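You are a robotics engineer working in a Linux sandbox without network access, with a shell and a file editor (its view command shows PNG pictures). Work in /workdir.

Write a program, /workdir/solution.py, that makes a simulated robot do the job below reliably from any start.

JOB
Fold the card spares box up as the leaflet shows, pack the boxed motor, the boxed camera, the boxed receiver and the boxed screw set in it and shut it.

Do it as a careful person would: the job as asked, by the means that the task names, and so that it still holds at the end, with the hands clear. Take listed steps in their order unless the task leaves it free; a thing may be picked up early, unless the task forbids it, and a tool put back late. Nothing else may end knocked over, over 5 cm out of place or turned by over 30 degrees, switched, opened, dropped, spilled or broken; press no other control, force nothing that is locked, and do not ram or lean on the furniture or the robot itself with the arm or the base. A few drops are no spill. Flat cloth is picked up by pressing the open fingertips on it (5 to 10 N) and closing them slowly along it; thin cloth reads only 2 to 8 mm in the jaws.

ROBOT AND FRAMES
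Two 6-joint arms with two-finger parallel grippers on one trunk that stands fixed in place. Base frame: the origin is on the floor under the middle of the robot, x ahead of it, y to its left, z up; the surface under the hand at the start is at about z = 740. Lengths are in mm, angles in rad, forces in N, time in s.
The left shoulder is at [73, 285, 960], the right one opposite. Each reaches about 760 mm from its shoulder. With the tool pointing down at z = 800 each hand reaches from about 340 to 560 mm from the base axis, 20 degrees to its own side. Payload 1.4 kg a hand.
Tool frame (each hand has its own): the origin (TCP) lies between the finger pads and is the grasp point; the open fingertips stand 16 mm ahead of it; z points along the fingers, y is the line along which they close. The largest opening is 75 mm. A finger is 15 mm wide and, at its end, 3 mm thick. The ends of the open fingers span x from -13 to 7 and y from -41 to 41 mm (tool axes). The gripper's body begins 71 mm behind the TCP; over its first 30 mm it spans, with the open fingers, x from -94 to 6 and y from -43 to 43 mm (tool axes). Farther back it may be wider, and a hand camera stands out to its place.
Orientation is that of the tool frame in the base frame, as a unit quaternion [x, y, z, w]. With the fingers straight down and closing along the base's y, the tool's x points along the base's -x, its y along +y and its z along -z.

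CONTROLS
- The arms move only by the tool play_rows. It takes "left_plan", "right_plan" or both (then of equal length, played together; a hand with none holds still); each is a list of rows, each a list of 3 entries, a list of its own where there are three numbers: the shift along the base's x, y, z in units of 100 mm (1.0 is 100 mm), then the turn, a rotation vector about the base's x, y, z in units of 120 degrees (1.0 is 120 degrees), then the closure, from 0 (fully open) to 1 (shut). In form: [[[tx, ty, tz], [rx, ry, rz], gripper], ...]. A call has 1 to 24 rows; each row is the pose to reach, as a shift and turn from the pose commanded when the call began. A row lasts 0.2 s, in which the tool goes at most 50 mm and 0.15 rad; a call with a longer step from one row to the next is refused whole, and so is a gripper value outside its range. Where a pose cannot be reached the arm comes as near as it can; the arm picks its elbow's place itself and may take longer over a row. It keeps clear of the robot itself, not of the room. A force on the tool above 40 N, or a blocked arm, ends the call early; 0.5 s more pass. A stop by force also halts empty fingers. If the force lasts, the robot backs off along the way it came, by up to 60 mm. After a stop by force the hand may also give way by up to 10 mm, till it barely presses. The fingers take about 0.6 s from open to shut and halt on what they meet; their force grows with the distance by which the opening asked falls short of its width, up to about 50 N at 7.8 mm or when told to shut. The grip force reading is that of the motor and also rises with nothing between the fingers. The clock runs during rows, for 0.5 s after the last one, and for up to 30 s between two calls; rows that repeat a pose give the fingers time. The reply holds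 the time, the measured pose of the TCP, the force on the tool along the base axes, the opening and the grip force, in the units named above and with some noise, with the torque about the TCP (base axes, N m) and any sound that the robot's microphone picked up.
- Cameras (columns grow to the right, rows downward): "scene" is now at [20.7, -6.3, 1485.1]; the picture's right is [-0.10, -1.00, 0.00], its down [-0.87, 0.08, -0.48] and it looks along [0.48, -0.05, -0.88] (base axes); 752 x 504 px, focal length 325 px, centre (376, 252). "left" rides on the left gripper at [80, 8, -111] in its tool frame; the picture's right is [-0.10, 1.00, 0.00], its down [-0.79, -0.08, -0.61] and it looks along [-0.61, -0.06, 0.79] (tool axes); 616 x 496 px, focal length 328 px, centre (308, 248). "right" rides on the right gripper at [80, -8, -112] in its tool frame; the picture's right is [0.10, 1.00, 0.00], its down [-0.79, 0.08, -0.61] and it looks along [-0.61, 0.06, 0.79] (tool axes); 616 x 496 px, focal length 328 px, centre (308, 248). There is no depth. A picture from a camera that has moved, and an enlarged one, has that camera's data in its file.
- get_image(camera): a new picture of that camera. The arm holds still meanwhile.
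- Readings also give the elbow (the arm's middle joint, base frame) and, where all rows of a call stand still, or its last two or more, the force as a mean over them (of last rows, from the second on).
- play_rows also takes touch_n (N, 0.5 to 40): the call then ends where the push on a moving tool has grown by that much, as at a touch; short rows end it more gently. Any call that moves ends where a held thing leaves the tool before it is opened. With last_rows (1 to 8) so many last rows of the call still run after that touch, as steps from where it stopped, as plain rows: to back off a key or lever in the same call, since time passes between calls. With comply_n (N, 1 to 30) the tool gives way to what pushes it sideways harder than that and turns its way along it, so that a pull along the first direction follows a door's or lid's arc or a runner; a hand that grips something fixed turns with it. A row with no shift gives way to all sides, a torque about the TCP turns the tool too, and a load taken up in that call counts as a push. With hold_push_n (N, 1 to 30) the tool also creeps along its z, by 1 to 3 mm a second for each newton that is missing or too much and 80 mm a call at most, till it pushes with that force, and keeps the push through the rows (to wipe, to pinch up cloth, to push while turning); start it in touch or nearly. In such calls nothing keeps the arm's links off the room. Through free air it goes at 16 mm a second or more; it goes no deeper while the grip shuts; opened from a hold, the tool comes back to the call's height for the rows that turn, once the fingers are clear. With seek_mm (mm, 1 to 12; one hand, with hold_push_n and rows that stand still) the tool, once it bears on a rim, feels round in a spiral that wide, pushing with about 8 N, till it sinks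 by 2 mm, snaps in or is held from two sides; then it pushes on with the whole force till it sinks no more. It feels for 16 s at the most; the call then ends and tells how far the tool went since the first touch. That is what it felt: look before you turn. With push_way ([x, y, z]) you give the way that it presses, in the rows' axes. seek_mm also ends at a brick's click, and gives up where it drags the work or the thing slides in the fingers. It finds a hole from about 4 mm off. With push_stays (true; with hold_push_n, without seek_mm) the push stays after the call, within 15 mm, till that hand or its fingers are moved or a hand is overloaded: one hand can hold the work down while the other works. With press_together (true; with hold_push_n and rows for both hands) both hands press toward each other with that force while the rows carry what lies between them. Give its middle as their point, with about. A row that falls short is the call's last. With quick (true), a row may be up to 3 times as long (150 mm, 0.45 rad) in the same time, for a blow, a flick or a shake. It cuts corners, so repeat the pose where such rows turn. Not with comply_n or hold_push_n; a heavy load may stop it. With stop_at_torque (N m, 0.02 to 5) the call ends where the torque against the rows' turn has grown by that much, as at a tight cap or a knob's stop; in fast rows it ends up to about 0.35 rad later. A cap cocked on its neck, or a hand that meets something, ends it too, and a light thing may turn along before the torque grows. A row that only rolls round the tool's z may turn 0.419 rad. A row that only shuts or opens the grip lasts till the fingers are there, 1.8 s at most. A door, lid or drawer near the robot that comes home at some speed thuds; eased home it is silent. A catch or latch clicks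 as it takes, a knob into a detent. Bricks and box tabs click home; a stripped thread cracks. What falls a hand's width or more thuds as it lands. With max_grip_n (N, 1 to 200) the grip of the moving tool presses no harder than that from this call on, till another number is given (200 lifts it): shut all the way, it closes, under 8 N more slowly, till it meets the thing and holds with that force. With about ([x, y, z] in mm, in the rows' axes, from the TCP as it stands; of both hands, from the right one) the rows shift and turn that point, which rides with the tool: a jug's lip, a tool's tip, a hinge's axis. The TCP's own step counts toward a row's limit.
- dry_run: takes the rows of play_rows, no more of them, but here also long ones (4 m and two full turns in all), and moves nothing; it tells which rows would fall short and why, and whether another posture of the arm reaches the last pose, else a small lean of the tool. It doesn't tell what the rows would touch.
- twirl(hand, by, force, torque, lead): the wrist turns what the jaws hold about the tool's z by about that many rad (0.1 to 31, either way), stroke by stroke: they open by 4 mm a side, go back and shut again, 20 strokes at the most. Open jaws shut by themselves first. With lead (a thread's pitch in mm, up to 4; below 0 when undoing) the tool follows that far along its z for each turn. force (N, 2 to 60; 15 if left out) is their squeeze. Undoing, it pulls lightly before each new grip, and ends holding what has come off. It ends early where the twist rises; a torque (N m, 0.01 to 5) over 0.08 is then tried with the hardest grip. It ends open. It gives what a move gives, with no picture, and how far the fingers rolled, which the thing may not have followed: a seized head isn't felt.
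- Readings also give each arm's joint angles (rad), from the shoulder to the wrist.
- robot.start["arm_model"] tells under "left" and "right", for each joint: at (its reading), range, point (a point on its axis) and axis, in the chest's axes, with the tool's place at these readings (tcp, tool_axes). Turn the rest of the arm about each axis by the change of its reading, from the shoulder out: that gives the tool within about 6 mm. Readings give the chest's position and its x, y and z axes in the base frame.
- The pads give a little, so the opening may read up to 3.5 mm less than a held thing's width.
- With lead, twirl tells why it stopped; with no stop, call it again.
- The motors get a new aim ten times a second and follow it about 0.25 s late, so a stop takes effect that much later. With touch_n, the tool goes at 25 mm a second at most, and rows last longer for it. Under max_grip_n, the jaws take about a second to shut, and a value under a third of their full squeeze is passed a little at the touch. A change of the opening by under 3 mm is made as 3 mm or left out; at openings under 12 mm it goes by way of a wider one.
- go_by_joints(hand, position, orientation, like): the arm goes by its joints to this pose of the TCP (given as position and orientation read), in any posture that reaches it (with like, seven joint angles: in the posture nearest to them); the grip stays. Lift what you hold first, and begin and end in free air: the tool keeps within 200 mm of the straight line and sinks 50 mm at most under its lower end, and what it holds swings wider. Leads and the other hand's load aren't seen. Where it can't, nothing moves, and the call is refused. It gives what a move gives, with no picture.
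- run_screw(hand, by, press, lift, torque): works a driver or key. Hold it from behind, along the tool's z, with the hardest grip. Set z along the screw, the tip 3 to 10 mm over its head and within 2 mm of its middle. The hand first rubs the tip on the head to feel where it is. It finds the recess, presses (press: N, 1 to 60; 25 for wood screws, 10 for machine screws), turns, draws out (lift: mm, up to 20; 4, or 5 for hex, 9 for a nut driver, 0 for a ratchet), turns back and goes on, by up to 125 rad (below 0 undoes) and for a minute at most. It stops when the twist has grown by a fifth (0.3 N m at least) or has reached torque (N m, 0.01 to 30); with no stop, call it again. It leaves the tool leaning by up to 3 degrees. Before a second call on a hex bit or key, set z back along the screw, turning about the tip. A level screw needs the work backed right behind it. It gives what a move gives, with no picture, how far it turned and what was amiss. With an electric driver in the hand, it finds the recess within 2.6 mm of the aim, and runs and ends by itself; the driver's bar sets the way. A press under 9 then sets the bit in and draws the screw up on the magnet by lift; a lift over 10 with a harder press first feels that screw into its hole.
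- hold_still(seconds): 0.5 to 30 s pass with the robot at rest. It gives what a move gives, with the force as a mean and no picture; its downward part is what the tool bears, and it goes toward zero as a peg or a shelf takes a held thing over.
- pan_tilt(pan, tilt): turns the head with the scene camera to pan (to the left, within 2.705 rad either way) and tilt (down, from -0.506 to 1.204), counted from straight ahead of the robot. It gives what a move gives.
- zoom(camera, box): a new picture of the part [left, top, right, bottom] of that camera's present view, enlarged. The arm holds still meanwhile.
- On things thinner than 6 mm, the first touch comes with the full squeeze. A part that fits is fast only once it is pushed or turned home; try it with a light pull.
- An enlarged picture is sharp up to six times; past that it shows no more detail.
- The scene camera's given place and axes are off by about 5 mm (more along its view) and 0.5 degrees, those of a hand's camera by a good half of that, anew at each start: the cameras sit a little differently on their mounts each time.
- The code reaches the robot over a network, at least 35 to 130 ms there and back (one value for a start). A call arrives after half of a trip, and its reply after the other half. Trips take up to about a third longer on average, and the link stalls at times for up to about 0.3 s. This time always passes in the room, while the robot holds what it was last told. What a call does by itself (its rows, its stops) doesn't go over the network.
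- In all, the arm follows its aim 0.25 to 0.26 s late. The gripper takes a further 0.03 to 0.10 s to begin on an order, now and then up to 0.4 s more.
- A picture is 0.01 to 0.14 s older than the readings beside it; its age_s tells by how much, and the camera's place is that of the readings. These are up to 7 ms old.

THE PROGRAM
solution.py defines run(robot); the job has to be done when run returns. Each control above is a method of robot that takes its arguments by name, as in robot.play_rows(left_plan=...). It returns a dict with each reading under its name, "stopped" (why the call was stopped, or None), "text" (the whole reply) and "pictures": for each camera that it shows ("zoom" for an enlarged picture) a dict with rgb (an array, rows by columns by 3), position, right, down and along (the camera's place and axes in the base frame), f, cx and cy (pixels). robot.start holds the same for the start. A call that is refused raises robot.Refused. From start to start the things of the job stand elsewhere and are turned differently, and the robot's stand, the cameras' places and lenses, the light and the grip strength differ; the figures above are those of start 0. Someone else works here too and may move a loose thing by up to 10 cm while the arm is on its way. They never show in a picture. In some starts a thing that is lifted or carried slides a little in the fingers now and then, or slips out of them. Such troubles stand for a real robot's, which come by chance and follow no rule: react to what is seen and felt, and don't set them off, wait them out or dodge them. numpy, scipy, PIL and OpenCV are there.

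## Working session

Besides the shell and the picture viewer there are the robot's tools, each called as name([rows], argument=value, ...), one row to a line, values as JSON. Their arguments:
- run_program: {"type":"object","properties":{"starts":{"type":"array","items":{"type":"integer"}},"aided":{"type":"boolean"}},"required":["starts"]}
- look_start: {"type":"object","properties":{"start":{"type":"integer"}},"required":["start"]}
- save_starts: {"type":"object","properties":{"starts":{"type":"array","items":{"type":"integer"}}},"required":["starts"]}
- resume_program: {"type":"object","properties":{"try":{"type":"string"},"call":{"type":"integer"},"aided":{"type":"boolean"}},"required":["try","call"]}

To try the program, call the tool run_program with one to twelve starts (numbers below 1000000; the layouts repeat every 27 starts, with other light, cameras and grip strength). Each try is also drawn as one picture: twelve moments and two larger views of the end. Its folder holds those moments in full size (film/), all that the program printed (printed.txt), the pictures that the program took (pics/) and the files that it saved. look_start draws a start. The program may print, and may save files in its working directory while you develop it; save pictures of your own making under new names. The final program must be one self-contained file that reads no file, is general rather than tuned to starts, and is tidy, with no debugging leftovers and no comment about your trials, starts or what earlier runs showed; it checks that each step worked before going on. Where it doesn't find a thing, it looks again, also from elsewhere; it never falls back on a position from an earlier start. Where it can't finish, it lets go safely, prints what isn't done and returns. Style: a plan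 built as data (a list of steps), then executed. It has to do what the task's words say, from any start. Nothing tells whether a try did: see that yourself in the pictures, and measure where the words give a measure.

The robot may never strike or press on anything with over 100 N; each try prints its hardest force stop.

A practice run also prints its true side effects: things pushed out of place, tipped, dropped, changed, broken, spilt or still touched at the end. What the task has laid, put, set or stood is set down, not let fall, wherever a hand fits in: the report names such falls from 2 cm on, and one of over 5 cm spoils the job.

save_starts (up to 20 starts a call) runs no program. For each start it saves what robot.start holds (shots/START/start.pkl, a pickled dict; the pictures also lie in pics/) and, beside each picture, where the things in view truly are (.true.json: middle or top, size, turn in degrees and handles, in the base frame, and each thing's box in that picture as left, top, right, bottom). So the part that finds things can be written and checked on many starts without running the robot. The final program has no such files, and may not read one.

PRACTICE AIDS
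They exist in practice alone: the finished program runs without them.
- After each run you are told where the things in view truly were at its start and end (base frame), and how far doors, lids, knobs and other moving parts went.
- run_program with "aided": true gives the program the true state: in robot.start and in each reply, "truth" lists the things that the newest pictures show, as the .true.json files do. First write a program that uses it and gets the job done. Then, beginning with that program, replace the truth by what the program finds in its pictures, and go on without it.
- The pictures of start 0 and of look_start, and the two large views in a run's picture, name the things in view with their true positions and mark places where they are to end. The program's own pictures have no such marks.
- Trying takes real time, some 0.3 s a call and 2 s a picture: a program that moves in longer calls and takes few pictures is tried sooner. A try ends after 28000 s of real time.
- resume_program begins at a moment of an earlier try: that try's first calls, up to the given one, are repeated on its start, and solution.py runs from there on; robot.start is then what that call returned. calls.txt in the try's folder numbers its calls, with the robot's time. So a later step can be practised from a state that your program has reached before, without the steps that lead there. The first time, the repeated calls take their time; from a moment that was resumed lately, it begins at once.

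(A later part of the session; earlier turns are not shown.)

```bash
cd /workdir; ls; wc -l src/* dev/*
```

```text
dev
pics
runs
shots
solution.py
src
start0
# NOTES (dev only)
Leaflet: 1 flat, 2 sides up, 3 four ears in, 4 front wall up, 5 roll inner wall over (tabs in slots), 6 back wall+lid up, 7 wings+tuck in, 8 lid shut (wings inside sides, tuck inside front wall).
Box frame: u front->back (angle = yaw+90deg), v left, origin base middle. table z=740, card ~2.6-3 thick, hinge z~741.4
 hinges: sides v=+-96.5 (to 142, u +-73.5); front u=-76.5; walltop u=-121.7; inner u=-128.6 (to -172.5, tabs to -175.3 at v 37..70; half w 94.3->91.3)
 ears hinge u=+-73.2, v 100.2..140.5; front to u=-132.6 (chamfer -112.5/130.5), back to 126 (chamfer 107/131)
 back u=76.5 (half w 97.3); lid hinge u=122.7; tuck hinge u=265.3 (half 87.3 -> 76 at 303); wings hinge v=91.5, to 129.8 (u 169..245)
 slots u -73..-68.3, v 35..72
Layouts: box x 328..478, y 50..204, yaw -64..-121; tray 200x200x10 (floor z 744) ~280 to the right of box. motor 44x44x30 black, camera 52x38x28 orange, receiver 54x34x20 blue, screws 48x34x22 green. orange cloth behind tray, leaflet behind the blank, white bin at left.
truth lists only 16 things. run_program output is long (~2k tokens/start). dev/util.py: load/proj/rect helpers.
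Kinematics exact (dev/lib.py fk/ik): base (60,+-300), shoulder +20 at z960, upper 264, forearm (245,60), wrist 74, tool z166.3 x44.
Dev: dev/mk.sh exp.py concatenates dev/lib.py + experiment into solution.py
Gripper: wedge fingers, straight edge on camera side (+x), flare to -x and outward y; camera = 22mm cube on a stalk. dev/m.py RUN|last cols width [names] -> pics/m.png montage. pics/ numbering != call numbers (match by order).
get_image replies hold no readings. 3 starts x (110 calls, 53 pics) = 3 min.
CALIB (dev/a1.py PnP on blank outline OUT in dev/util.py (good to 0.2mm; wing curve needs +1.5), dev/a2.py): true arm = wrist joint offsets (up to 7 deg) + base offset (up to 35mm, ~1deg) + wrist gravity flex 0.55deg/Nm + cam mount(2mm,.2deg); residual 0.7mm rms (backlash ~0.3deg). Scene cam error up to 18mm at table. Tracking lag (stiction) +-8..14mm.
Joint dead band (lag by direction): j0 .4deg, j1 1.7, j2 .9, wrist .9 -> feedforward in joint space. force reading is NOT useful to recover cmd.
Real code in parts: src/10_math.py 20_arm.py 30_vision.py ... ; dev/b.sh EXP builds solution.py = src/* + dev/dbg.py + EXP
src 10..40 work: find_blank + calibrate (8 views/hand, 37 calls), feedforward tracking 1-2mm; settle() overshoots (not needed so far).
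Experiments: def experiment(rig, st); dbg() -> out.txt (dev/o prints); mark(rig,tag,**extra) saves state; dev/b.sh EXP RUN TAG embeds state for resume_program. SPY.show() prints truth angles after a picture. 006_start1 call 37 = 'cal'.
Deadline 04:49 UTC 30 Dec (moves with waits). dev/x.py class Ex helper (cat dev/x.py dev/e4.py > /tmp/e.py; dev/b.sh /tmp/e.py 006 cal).
PHYSICS: flap lifted by friction with UPRIGHT finger (tilt 0 or -10), pressed 10mm beyond edge (~4N); tilt>=8deg outward rides over. Tip on card reads w=3.6, on table 0.7. Hold-down cmd w=-12 gives 8N. Wrist is soft (~0.5N/mm). White tub at left: left forearm hits it at 65deg outward tilt.
    59 src/10_math.py
   234 src/20_arm.py
    75 src/25_box.py
   158 src/30_vision.py
    94 src/40_calib.py
   213 src/50_fold.py
    53 dev/a1.py
    26 dev/a2.py
    27 dev/a3.py
    16 dev/a4.py
    15 dev/a5.py
    10 dev/a6.py
    12 dev/b.sh
   174 dev/cal.pkl
    55 dev/dbg.py
    14 dev/e1.py
    33 dev/e2.py
    15 dev/e3.py
     6 dev/e4.py
     3 dev/go
    20 dev/kin.py
   117 dev/lib.py
    21 dev/m.py
     2 dev/mk.sh
     2 dev/o
     8 dev/off.py
    56 dev/smoke.py
    42 dev/util.py
    23 dev/x.py
  1583 total
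```

```bash
cd /workdir; cat src/10_math.py src/20_arm.py src/25_box.py
```

```text
import cv2
import numpy as np
from scipy.ndimage import map_coordinates
from scipy.optimize import least_squares
from scipy.spatial.transform import Rotation

# ---------------------------------------------------------------- geometry

X, Y, Z = np.eye(3)
rad, deg = np.radians, np.degrees
TABLE = 740.0


class Failed(Exception):
    """A step could not be done."""


def vec(*values):
    return np.array(values, float)


def norm(v):
    return float(np.linalg.norm(v))


def unit(v):
    return np.asarray(v, float) / max(norm(v), 1e-9)


def expm(v):
    return cv2.Rodrigues(np.asarray(v, float))[0]


def logm(R):
    return Rotation.from_matrix(R).as_rotvec()


def rx(a):
    return expm(X * a)


def ry(a):
    return expm(Y * a)


def rz(a):
    return expm(Z * a)


def frame(z, x):
    """Tool orientation with the fingers along z and the camera side toward x."""
    z = unit(z)
    x = unit(np.asarray(x, float) - z * np.dot(x, z))
    return np.column_stack([x, np.cross(z, x), z])


DOWN = frame(-Z, -X)


# ---------------------------------------------------------------- arms

HANDS = ("left", "right")
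SIDE = {"left": 1.0, "right": -1.0}
OTHER = {"left": "right", "right": "left"}
JOINT_LOW = vec(-2.583, -1.536, 0.42, -1.536, 0.035, -2.059)
JOINT_HIGH = vec(3.019, 2.059, 3.054, 1.536, 3.107, 2.059)
TOOL_AT_ZERO = np.array([[0.0, 0, 1], [0, 1, 0], [-1, 0, 0]])
WRIST_TO_TCP = vec(44, 0, 166.3)
TCP_TO_TIP = vec(0, 0, 16)
FULL_OPENING = 75.0
JOINT_GIVE = 1e-3 / vec(80, 80, 80, 12, 12, 10)
WRIST_FLEX = vec(0, 0, 0, 0.11, 0.11, 0)
NO_PUSH = np.zeros(3)


def chain(hand, q):
    """TCP position and orientation, and each joint's point and axis."""
    s = -SIDE[hand]
    base = vec(60, 300 * SIDE[hand], 960)
    R0 = rz(s * q[0])
    R1 = R0 @ ry(q[1])
    R2 = R1 @ ry(q[2] - np.pi / 2)
    R3 = R2 @ ry(q[3])
    R4 = R3 @ rz(-s * (q[4] - np.pi / 2))
    R = R4 @ rx(s * q[5]) @ TOOL_AT_ZERO
    shoulder = base + 20 * R0[:, 0]
    elbow = shoulder + 264 * R1[:, 2]
    forearm = elbow + R2 @ vec(245, 0, 60)
    wrist = forearm + 74 * R3[:, 0]
    points = np.array([base, shoulder, elbow, forearm, wrist, wrist])
    axes = np.array([s * Z, R0[:, 1], R0[:, 1], R0[:, 1], -s * R3[:, 2], s * R4[:, 0]])
    return wrist + R @ WRIST_TO_TCP, R, points, axes


def inverse(hand, p, R):
    """Joint angles for a TCP pose; beyond reach the elbow comes out straight."""
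    s = -SIDE[hand]
    w = p - R @ WRIST_TO_TCP - vec(60, 300 * SIDE[hand], 960)
    yaw = np.arctan2(w[1], w[0])
    M = rz(-yaw) @ R @ TOOL_AT_ZERO.T
    pitch, swing = np.arctan2(-M[2, 0], M[0, 0]), np.arcsin(np.clip(M[1, 0], -1, 1))
    M = rz(-swing) @ ry(-pitch) @ M
    out, up = np.hypot(w[0], w[1]) - 20 - 74 * np.cos(pitch), w[2] + 74 * np.sin(pitch)
    a, b, d = 264.0, np.hypot(245, 60), np.hypot(out, up)
    q1 = np.arctan2(out, up) - np.arccos(np.clip((a * a + d * d - b * b) / (2 * a * d), -1, 1))
    q2 = np.pi - np.arccos(np.clip((a * a + b * b - d * d) / (2 * a * b), -1, 1)) + np.arctan2(60, 245)
    return vec(s * yaw, q1, q2, pitch - q1 - q2 + np.pi / 2, np.pi / 2 - s * swing,
               s * np.arctan2(M[2, 1], M[1, 1]))


def slack(q):
    """How far the nearest joint is from its end, in rad."""
    return float(np.minimum(q - JOINT_LOW, JOINT_HIGH - q).min())


class Arm:
    """One arm: where its fingertips truly are, and how its joints trail their aim.

    error holds joint offsets (6), base turn (3) and shift (3), camera turn (3)
    and shift (3), and the wrist's droop under its own weight.
    """

    ERROR_MEAN = np.r_[np.zeros(18), rad(0.55)]
    ERROR_SPREAD = np.r_[rad([0.2, 0.5, 0.6, 5, 3, 3]), rad([0.7, 0.7, 1.0]), 25, 15, 6,
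                         rad([0.3] * 3), 2.5, 2.5, 3, rad(0.15)]

    def __init__(self, hand, start):
        self.hand = hand
        self.base = vec(60, 300 * SIDE[hand], 900)
        self.error = self.ERROR_MEAN.copy()
        self.read(start)
        p, R = chain(hand, self.q)[:2]
        self.aim = (p, R)
        self.goal, self.strained, self.push = self.q.copy(), self.q.copy(), NO_PUSH
        self.opening = float(start[hand + "_width"])
        self.way = np.zeros(6)
        self.band = rad([0.35, 1.6, 0.85, 0.9, 0.9, 0.9])
        self.bias = np.zeros(6)
        lens = Camera.of(start["pictures"][hand])
        self.mount = (R.T @ (lens.p - p), R.T @ lens.R)

    def read(self, reply):
        q = np.delete(np.array(reply[self.hand + "_joint angles"], float), 2)
        p, _, points, axes = chain(self.hand, q)
        jacobian = np.cross(axes, p - points).T
        miss = np.array(reply[self.hand + "_position"]) - p
        self.q = q + jacobian.T @ np.linalg.solve(jacobian @ jacobian.T + 1e4 * np.eye(3), miss)
        self.width = float(reply[self.hand + "_width"])
        self.force = np.array(reply[self.hand + "_force"], float)

    def offsets(self, q, error):
        _, R, points, axes = chain(self.hand, q)
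        hand_mass = points[4] + 59 * R[:, 2]
        link_mass = (points[3] + points[4]) / 2
        droop = np.zeros(6)
        droop[3] = np.cross(hand_mass - points[3] + 0.45 * (link_mass - points[3]), -Z) @ axes[3]
        droop[4] = np.cross(hand_mass - points[4], -Z) @ axes[4]
        return error[:6] + error[18] * 0.00981 * droop

    def pose(self, q=None, error=None):
        """True pose of the point midway between the fingertips."""
        q = self.q + WRIST_FLEX * (self.q - self.strained) if q is None else q
        error = self.error if error is None else error
        p, R = chain(self.hand, q + self.offsets(q, error))[:2]
        lean = expm(error[6:9])
        return self.base + lean @ (p + R @ TCP_TO_TIP - self.base) + error[9:12], lean @ R

    def joints(self, tip, R):
        """Joint readings at which the fingertips truly have this pose."""
        lean = expm(self.error[6:9]).T
        p = self.base + lean @ (tip - R @ TCP_TO_TIP - self.error[9:12] - self.base)
        q = inverse(self.hand, p, lean @ R)
        return q - self.offsets(q, self.error)

    def lens(self, q=None, error=None):
        """True pose of the hand camera."""
        error = self.error if error is None else error
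        tip, R = self.pose(q, error)
        return tip + R @ (self.mount[0] + error[15:18] - TCP_TO_TIP), R @ expm(error[12:15]) @ self.mount[1]

    def lead(self, q, push):
        """The aim that draws the joints to q against their friction, the fingertips pushing with that force."""
        self.goal, self.push = q, push
        p, R, points, axes = chain(self.hand, q)
        q = q + JOINT_GIVE * (1 + WRIST_FLEX) * (np.cross(axes, p + R @ TCP_TO_TIP - points) @ push)
        self.way = np.clip(self.way + (q - self.strained) / rad(0.12), -1, 1)
        self.strained = q
        aim = np.clip(q + self.way * self.band + self.bias, JOINT_LOW - 0.05 * np.eye(6)[2] + 0.02, JOINT_HIGH - 0.02)
        return chain(self.hand, aim)[:2]

    def learn(self):
        """After a move through free air, adapt to what each joint fell short by."""
        short = np.clip(self.goal - self.q, -rad(1), rad(1)) * (np.abs(self.way) > 0.99)
        self.band = np.clip(self.band + 0.2 * short * self.way, rad(0.1), rad(2.5))
        self.bias += 0.15 * short


class Rig:
    """Both arms and the cameras, in true coordinates."""

    def __init__(self, robot):
        self.robot = robot
        self.arm = {hand: Arm(hand, robot.start) for hand in HANDS}
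        self.scene = Camera.of(robot.start["pictures"]["scene"])
        self.heard = []

    def note(self, reply):
        for arm in self.arm.values():
            arm.read(reply)
        return reply

    def send(self, rows, **options):
        """Play rows of (joint angles, opening, push) for one or both hands; False if stopped."""
        aims = {hand: [(*self.arm[hand].lead(q, push), opening, push) for q, opening, push in rows[hand]]
                for hand in rows}
        last = {hand: (*self.arm[hand].aim, self.arm[hand].opening, NO_PUSH) for hand in rows}
        aims = subdivide(last, aims, 49.0, 0.148)
        for first in range(0, len(next(iter(aims.values()))), 24):
            plans = {}
            for hand in rows:
                arm, part = self.arm[hand], aims[hand][first:first + 24]
                plans[hand + "_plan"] = [
                    [((p - arm.aim[0]) / 100).tolist(), (logm(R @ arm.aim[1].T) / rad(120)).tolist(),
                     float(np.clip(1 - opening / FULL_OPENING, 0, 1))] for p, R, opening, _ in part]
                arm.aim, arm.opening = part[-1][:2], part[-1][2]
            reply = self.note(self.robot.play_rows(**plans, **options))
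            if reply["stopped"]:
                for hand in rows:
                    arm = self.arm[hand]
                    arm.aim, arm.way, arm.push = chain(hand, arm.q)[:2], np.zeros(6), NO_PUSH
                    arm.goal = arm.strained = arm.q.copy()
                return False
        return True

    def goal(self, hand):
        arm = self.arm[hand]
        return (*arm.pose(arm.goal), arm.opening, arm.push)

    def move(self, paths, speed=150.0, rest=0, **options):
        """Lead the fingertips through (point, orientation, opening, push); None keeps the value before."""
        dense = subdivide({hand: self.goal(hand) for hand in paths}, paths, speed * 0.2, min(0.11, speed / 500))
        rows = {hand: [(self.arm[hand].joints(p, R), *more) for p, R, *more in dense[hand]] for hand in paths}
        return self.send({hand: r + r[-1:] * rest for hand, r in rows.items()}, **options)

    def travel(self, goals, speed=200.0):
        """Go straight to poses in free air, turning each wrist the way its joints allow."""
        paths = {}
        for hand, (p, R, opening, *_) in goals.items():
            arm = self.arm[hand]
            p0, q0, q1 = self.goal(hand)[0], arm.goal, arm.joints(p, R)
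            paths[hand] = [(p0 + t * (p - p0), arm.pose(q0 + t * (q1 - q0))[1], opening)
                           for t in (0.2, 0.4, 0.6, 0.8, 0.94, 0.985, 1)]
        done = self.move(paths, speed)
        if done:
            for hand in goals:
                self.arm[hand].learn()
        return done

    def look(self, hand):
        """A picture of a hand camera, with that camera's true pose."""
        picture = self.robot.get_image(camera=hand)["pictures"][hand]
        return Camera.of(picture).placed(*self.arm[hand].lens())

    def overview(self, points):
        """An enlarged picture of the scene camera that holds these points."""
        height, width = self.scene.rgb.shape[:2]
        pixels = self.scene.project(np.asarray(points, float))
        size = vec(width, height)
        half = size * min(0.5, max(np.max(np.ptp(pixels, axis=0) / size) / 2, 1 / 12))
        middle = np.clip((pixels.min(0) + pixels.max(0)) / 2, half, size - half)
        box = [int(round(v)) for v in np.r_[middle - half, middle + half]]
        picture = self.robot.zoom(camera="scene", box=box)["pictures"]["zoom"]
        return Camera.of(picture).placed(self.scene.p, self.scene.R)


def subdivide(start, paths, shift, turn):
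    """Fill in equally long lists of poses so that no step exceeds shift and turn."""
    dense = {hand: [] for hand in paths}
    for poses in zip(*paths.values()):
        end = {hand: tuple(old if new is None else new for new, old in zip((*pose, NO_PUSH), start[hand]))
               for hand, pose in zip(paths, poses)}
        steps = {hand: (end[hand][0] - start[hand][0], logm(end[hand][1] @ start[hand][1].T),
                        end[hand][3] - start[hand][3]) for hand in paths}
        count = max(1, *(int(np.ceil(max(norm(d) / shift, norm(w) / turn, norm(f) / shift)))
                         for d, w, f in steps.values()))
        for hand, (d, w, f) in steps.items():
            p, R, opening, push = start[hand]
            dense[hand] += [(p + t * d, expm(t * w) @ R, opening + t * (end[hand][2] - opening), push + t * f)
                            for t in np.arange(1, count + 1) / count]
        start = end
    return dense




# ---------------------------------------------------------------- the box
# Box coordinates: u from the front wall toward the lid, v to the left, w up from the table.

CARD = 3.0
HINGE_LEVEL = 1.5


def both_halves(half):
    return half + [(u, -v) for u, v in half[::-1]]


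# Panel: (panel that it hangs on, middle of its crease, way out from the crease, outline when flat).
PANELS = {
    "base": (None, (0, 0), (1, 0), both_halves([(76.5, 96.5), (-76.5, 96.5)])),
    "front wall": ("base", (-76.5, 0), (-1, 0), both_halves([(-76.5, 98.3), (-121.7, 98.3)])),
    "wall top": ("front wall", (-121.7, 0), (-1, 0), both_halves([(-121.7, 94.4), (-128.6, 94.4)])),
    "inner wall": ("wall top", (-128.6, 0), (-1, 0), both_halves(
        [(-128.6, 94.1), (-172.4, 91.4), (-172.4, 71), (-175.4, 69.5), (-175.4, 37.5), (-172.4, 36)])),
    "back wall": ("base", (76.5, 0), (1, 0), both_halves([(122.7, 97.2), (76.5, 97.2)])),
    "lid": ("back wall", (122.7, 0), (1, 0), both_halves([(265.3, 93.2), (122.7, 93.2)])),
    "tuck": ("lid", (265.3, 0), (1, 0), both_halves([(303, 76.3), (265.3, 87.6)])),
}
for _hand, _s in SIDE.items():
    for _name, _parent, (_u, _v), (_du, _dv), _outline in [
        ("side", "base", (0, 96.5), (0, 1), [(73.3, 96.5), (73.3, 142.1), (-73.3, 142.1), (-73.3, 96.5)]),
        ("front ear", _hand + " side", (-73.3, 120), (-1, 0),
         [(-73.3, 100.2), (-73.3, 140.3), (-112.5, 140.3), (-132.7, 130.3), (-132.7, 100.2)]),
        ("back ear", _hand + " side", (73.3, 120), (1, 0),
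         [(126.2, 100.2), (126.2, 130.3), (106.5, 140.3), (73.3, 140.3), (73.3, 100.2)]),
        ("wing", "lid", (207, 91.5), (0, 1), [(260, 91.5), (245, 129.8), (169.3, 129.8), (152, 120.8), (139, 111),
                                             (130, 100), (127.5, 91.5)]),
    ]:
        PANELS[_hand + " " + _name] = (_parent, (_u, _s * _v), (_du, _s * _dv),
                                      [(u, _s * v) for u, v in _outline][::int(_s)])


class Box:
    """Where the box lies, and by how many degrees each crease is folded."""

    def __init__(self, middle, heading, folds=None):
        self.middle, self.heading = np.array(middle, float), heading
        self.folds = dict(folds or dict.fromkeys(PANELS, 0.0))
        self.R = rz(heading)

    def folded(self, panel, angle):
        return Box(self.middle, self.heading, {**self.folds, panel: angle})

    def moved(self, middle, heading):
        return Box(middle, heading, self.folds)

    def placing(self, panel):
        """Turn and shift that take a panel's flat coordinates to where it is."""
        parent, crease, out, _ = PANELS[panel]
        if parent is None:
            return self.R, vec(*self.middle, TABLE)
        R, p = self.placing(parent)
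        turn, pivot = expm(np.cross(vec(*out, 0), Z) * rad(self.folds[panel])), vec(*crease, HINGE_LEVEL)
        return R @ turn, p + R @ (pivot - turn @ pivot)

    def at(self, u, v, w, panel="base"):
        R, p = self.placing(panel)
        return p + R @ vec(u, v, w)

    def crease(self, panel):
        """A panel's own frame: its crease's middle, the way out, the crease's axis, and its inner face's normal."""
        R, p = self.placing(panel)
        out = vec(*PANELS[panel][2], 0)
        return p + R @ vec(*PANELS[panel][1], HINGE_LEVEL), R @ out, R @ np.cross(out, Z), R[:, 2]

    def pinch(self, panel, along, radius, skew, side):
        """Pose of fingers that hold a panel by its faces; skew leans the hand along the crease."""
        middle, out, axis, _ = self.crease(panel)
        return middle + along * axis + radius * out, frame(-np.cos(rad(skew)) * out - np.sin(rad(skew)) * axis, side * axis)
```

```bash
cd /workdir; cat src/30_vision.py src/40_calib.py
```

```text
# ---------------------------------------------------------------- seeing the flat blank

HALF_OUTLINE = [
    (303, 76.3), (265.5, 87.6), (265.5, 93.2), (259, 93.2), (245, 129.8), (169.3, 129.8), (152, 120.8),
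    (139, 111), (130, 100), (128, 93.2), (122.7, 93.2), (122.7, 97.2), (73.3, 97.2), (73.3, 100.2),
    (126.2, 100.2), (126.2, 130.3), (106.5, 140.3), (73.3, 140.3), (73.3, 142.1), (-73.3, 142.1),
    (-73.3, 140.3), (-112.5, 140.3), (-132.7, 130.3), (-132.7, 100.2), (-73.3, 100.2), (-73.3, 98.3),
    (-123, 98.3), (-123, 94.4), (-172.4, 91.4), (-172.4, 71), (-175.4, 69.5), (-175.4, 37.5), (-172.4, 36)]
OUTLINE = np.array(HALF_OUTLINE + [(u, -v) for u, v in HALF_OUTLINE[::-1]])


class Camera:
    """A picture with the pinhole that took it; the columns of R are right, down and along."""

    def __init__(self, rgb, p, R, f, centre):
        self.rgb, self.p, self.R, self.f, self.centre = rgb, p, R, f, centre

    @classmethod
    def of(cls, picture):
        axes = np.column_stack([picture["right"], picture["down"], picture["along"]])
        return cls(np.asarray(picture["rgb"]), np.array(picture["position"], float), expm(logm(axes)),
                   float(picture["f"]), vec(picture["cx"], picture["cy"]))

    def placed(self, p, R):
        return Camera(self.rgb, p, R, self.f, self.centre)

    def nudged(self, x):
        return self.placed(self.p + x[3:], expm(x[:3]) @ self.R)

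    def project(self, points):
        local = (points - self.p) @ self.R
        return self.centre + self.f * local[..., :2] / np.maximum(local[..., 2:], 1.0)

    def plan_view(self, image, corner, size, scale, z):
        """The image as seen from above on the level z; rows run along x, columns along y."""
        x, y = np.meshgrid(*(c + np.arange(0, s, scale) for c, s in zip(corner, size)), indexing="ij")
        pixels = self.project(np.stack([x, y, np.full(x.shape, z)], -1)).astype(np.float32) - 0.5
        return cv2.remap(image, pixels[..., 0], pixels[..., 1], cv2.INTER_LINEAR, borderMode=cv2.BORDER_REPLICATE)

    def blocked(self):
        """Where the picture shows the black hands, with a margin."""
        value = cv2.blur(self.rgb.max(2), (3, 3))
        dark = (value < 0.36 * np.percentile(value, 97)).astype(np.uint8)
        return cv2.dilate(cv2.morphologyEx(dark, cv2.MORPH_OPEN, np.ones((7, 7))), np.ones((9, 9)))


def sample(image, pixels, order=1, outside=0.0):
    return map_coordinates(image, [pixels[..., 1] - 0.5, pixels[..., 0] - 0.5], order=order, cval=outside)


def outline_points(middle, angle):
    """Points along the flat blank's rim, their outward normals, and which of them face a slit."""
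    points, normals = [], []
    for a, b in zip(OUTLINE, np.roll(OUTLINE, -1, 0)):
        length = norm(b - a)
        along = (b - a) / length
        for t in np.linspace(1.5, length - 1.5, int(length / 3) if length > 8 else 0):
            points.append([*(a + t * along), CARD])
            normals.append([along[1], -along[0], 0])
    points, normals = np.array(points), np.array(normals)
    slit = (np.abs(np.abs(points[:, 1]) - 99) < 2.5) & (np.abs(normals[:, 1]) > 0.99)
    return points @ rz(angle).T + vec(*middle, TABLE), normals @ rz(angle).T, slit


def image_normals(camera, points, tangents, outward):
    pixels = camera.project(points)
    t = camera.project(points + tangents) - pixels
    n = np.stack([t[:, 1], -t[:, 0]], 1) / np.maximum(np.linalg.norm(t, axis=1), 1e-9)[:, None]
    return pixels, n * np.sign(np.sum(n * (camera.project(points + outward) - pixels), 1))[:, None]


def find_edges(image, blocked, pixels, normals, reach, least):
    """Offset along each normal to the steepest fall in brightness, and whether there is one."""
    steps = np.arange(-reach, reach + 0.1, 0.5)
    spots = pixels[:, None] + normals[:, None] * steps[None, :, None]
    fall = -np.gradient(sample(image, spots), axis=1) * (1 - sample(blocked, spots, 0, 1))
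    fall[:, [0, -1]] = 0
    row, best = np.arange(len(pixels)), np.clip(fall.argmax(1), 1, len(steps) - 2)
    a, b, c = fall[row, best - 1], fall[row, best], fall[row, best + 1]
    offset = steps[best] + 0.25 * np.clip((a - c) / (a - 2 * b + c - 1e-9), -2, 2)
    return offset, (b > least) & (a > 0) & (c > 0)


def robust_step(jacobian, offsets, prior, wide, narrow):
    """Least squares that gives outliers less and less say; also the information matrix."""
    x = np.zeros(jacobian.shape[1])
    for scale in np.geomspace(wide, narrow, 8):
        weight = (1 + ((offsets - jacobian @ x) / scale) ** 2) ** -1.5
        information = jacobian.T @ (jacobian * weight[:, None]) + prior
        x = np.linalg.solve(information, jacobian.T @ (weight * offsets))
    return x, information


def log_blue(camera, blur):
    return cv2.GaussianBlur(np.log(camera.rgb[..., 2].astype(np.float32) + 15), (0, 0), blur)


def search_blank(camera):
    """Rough middle and heading of the flat blank in a picture of the scene camera."""
    scale, corner, half = 3.0, vec(-120, -560), 112
    view = camera.plan_view(log_blue(camera, 1.0), corner, (1110, 1350), scale, TABLE + CARD)
    view = np.clip(view, np.percentile(view, 99) - 0.75, None)
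    best = (-np.inf, None, None)
    for angle in rad(np.arange(-60, 61, 2.5)):
        inside = np.zeros((2 * half + 1, 2 * half + 1), np.float32)
        polygon = OUTLINE @ rz(angle)[:2, :2].T / scale + half
        cv2.fillPoly(inside, [np.round(polygon[:, ::-1]).astype(np.int32)], 1)
        template = inside - cv2.GaussianBlur(inside, (0, 0), 4)
        _, score, _, (col, row) = cv2.minMaxLoc(cv2.matchTemplate(view, template, cv2.TM_CCORR))
        if score > best[0]:
            best = (score, corner + scale * vec(row + half, col + half), angle)
    return best[1:]


def search_camera(camera, pivot, middle, angle):
    """Rough pose of a hand camera that may be turned by some degrees about the fingertips."""
    points, normals, slit = outline_points(middle, angle)
    points, normals = points[~slit][::3], normals[~slit][::3]
    image, blocked = log_blue(camera, 1.5), camera.blocked()
    random = np.random.default_rng(0)
    mean, spread = np.zeros(6), np.diag(np.r_[rad([4.5, 4.5, 3]), 8, 8, 6] ** 2)

    def candidate(x):
        return camera.placed(pivot + expm(x[:3]) @ (camera.p - pivot) + x[3:], expm(x[:3]) @ camera.R)

    for gap in (14, 10, 7, 5, 3.5):
        pairs = np.array([points - gap * normals, points + gap * normals])
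        tried = random.multivariate_normal(mean, spread, 1200)
        pixels = np.array([candidate(x).project(pairs) for x in tried])
        value, seen = sample(image, pixels, 0), sample(blocked, pixels, 0, 1).max(1) == 0
        score = np.sum(seen * (np.clip(value[:, 0] - value[:, 1], 0, 0.35) - 0.1), 1)
        elite = tried[np.argsort(-score)[:40]]
        mean, spread = elite.mean(0), 1.5 * np.cov(elite.T)
    return candidate(mean)


def fit_camera(camera, middle, angle, reaches=(14, 9, 6, 4, 3, 3)):
    """Camera pose that lays the blank's rim on its edges, its covariance and the count of hits."""
    points, normals, slit = outline_points(middle, angle)
    tangents, blocked = np.cross(Z, normals), camera.blocked()
    coarse = log_blue(camera, 2.0)
    fine = cv2.GaussianBlur(camera.rgb[..., 2].astype(np.float32), (0, 0), 0.7)
    probes = np.diag([1e-4] * 3 + [1e-2] * 3)
    for reach in reaches:
        pixels, n = image_normals(camera, points, tangents, normals)
        if reach > 6:
            offsets, found = find_edges(coarse, blocked, pixels, n, reach, 0.015)
            found &= ~slit
        else:
            offsets, found = find_edges(fine, blocked, pixels, n, reach, 4.0)
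        jacobian = np.stack([np.sum((camera.nudged(d).project(points) - pixels) * n, 1) / d.sum() for d in probes], 1)
        x, information = robust_step(jacobian[found], offsets[found], np.diag([1.0] * 3 + [1e-3] * 3),
                                     reach / 2, max(reach / 15, 0.4))
        camera = camera.nudged(x)
    hits = int(np.sum(np.abs(offsets - jacobian @ x)[found] < 0.6))
    return camera, np.linalg.inv(information), hits


# ---------------------------------------------------------------- finding the blank, calibrating the arms

# Wrist pitch, swing and roll (degrees) of the views from which a hand looks at the blank.
CALIBRATION_VIEWS = [(85, 0, 0), (75, 25, 60), (55, -15, 100), (95, -25, 45), (60, 0, 0), (95, 25, -45),
                     (55, 15, -100), (75, -25, -60), (90, 0, -90), (70, 20, 0), (90, 0, 90), (70, -20, 0)]


def rest_pose(hand):
    return vec(300, 345 * SIDE[hand], 985), ry(rad(-12)) @ DOWN, 0.0


def park(rig, hands=HANDS):
    rig.travel({hand: rest_pose(hand) for hand in hands})


def blank_corners(middle, angle, margin=25):
    grown = OUTLINE + margin * np.sign(OUTLINE)
    return np.c_[grown, np.zeros(len(grown))] @ rz(angle).T + vec(*middle, TABLE)


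def find_blank(rig):
    """Middle and heading of the flat blank; levels the scene camera on it."""
    wide = rig.overview([(x, y, TABLE) for x in (120, 820) for y in (-250, 500)])
    middle, angle = search_blank(wide)
    close = rig.overview(blank_corners(middle, angle))
    fitted, _, hits = fit_camera(close, middle, angle)
    if hits < 250:
        return None
    rig.scene = rig.scene.placed(fitted.p, fitted.R)
    return middle, angle


def viewpoint(arm, target, pitch, swing, roll):
    """A pose with these wrist angles from which the hand camera sees target, or None."""
    toward = unit((target - arm.base) * vec(1, 1, 0))
    R = rz(np.arctan2(toward[1], toward[0])) @ ry(rad(pitch)) @ rz(rad(swing)) @ rx(rad(roll)) @ TOOL_AT_ZERO
    sight = R @ arm.mount[1] @ unit([0, -0.22, 1])
    offset = R @ (arm.mount[0] - TCP_TO_TIP)
    if sight[2] > -0.35:
        return None
    tip = target - sight * (105 + offset[2]) / -sight[2] - offset
    for retreat in range(0, 200, 15):
        if slack(arm.joints(tip - retreat * toward, R)) > 0.15:
            return tip - retreat * toward, R, 0.0
    return None


def fit_arm(arm, views):
    """Adapt the arm's errors to views of (joint readings, camera pose, covariance); their misfits."""
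    whiteners = []
    for q, p, _, covariance in views:
        _, _, points, axes = chain(arm.hand, q)
        play = np.c_[axes, np.cross(axes, p - points)].T * rad([0.1, 0.04, 0.05, 0.1, 0.1, 0.1])
        floor = np.diag(np.r_[rad([0.05] * 3), 0.2, 0.2, 0.2] ** 2)
        whiteners.append(np.linalg.inv(np.linalg.cholesky(covariance + play @ play.T + floor)))

    def misfits(x):
        rows = []
        for (q, p, R, _), whitener in zip(views, whiteners):
            lens_p, lens_R = arm.lens(q, arm.ERROR_MEAN + x * arm.ERROR_SPREAD)
            rows.append(whitener @ np.r_[logm(lens_R @ R.T), lens_p - p])
        return np.array(rows)

    x = (arm.error - arm.ERROR_MEAN) / arm.ERROR_SPREAD
    x = least_squares(lambda x: np.r_[misfits(x).ravel(), x], x, loss="soft_l1", f_scale=2.0, max_nfev=15).x
    arm.error = arm.ERROR_MEAN + x * arm.ERROR_SPREAD
    return np.sqrt(np.mean(misfits(x) ** 2, 1))


def calibrate(rig, hand, middle, angle):
    """Look at the flat blank from several sides to learn where the fingertips truly are."""
    arm, views = rig.arm[hand], []
    target = vec(*middle, TABLE) + rz(angle) @ vec(10, 0, 0)
    for angles in CALIBRATION_VIEWS:
        pose = viewpoint(arm, target, *angles)
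        if pose is None:
            continue
        rig.travel({hand: pose})
        camera = rig.look(hand)
        if len(views) < 2:
            camera = search_camera(camera, arm.pose()[0], middle, angle)
        camera, covariance, hits = fit_camera(camera, middle, angle)
        dbg("view", hand, angles, hits, "lag", arm.pose()[0] - pose[0], deg(arm.q - arm.goal))
        if hits > 110 and np.sqrt(covariance.diagonal()[3:].max()) < 3:
            views.append((arm.q, camera.p, camera.R, covariance))
            misfit = fit_arm(arm, views)
            if len(views) >= 8:
                break
    park(rig, [hand])
    if len(views) < 5 or np.median(misfit) > 2.5:
        raise Failed("the %s hand's camera could not be set against the blank" % hand)
    dbg(hand, "misfit", misfit, "err", deg(arm.error[:9]), arm.error[9:12], arm.error[15:18], "band", deg(arm.band), deg(arm.bias))
```

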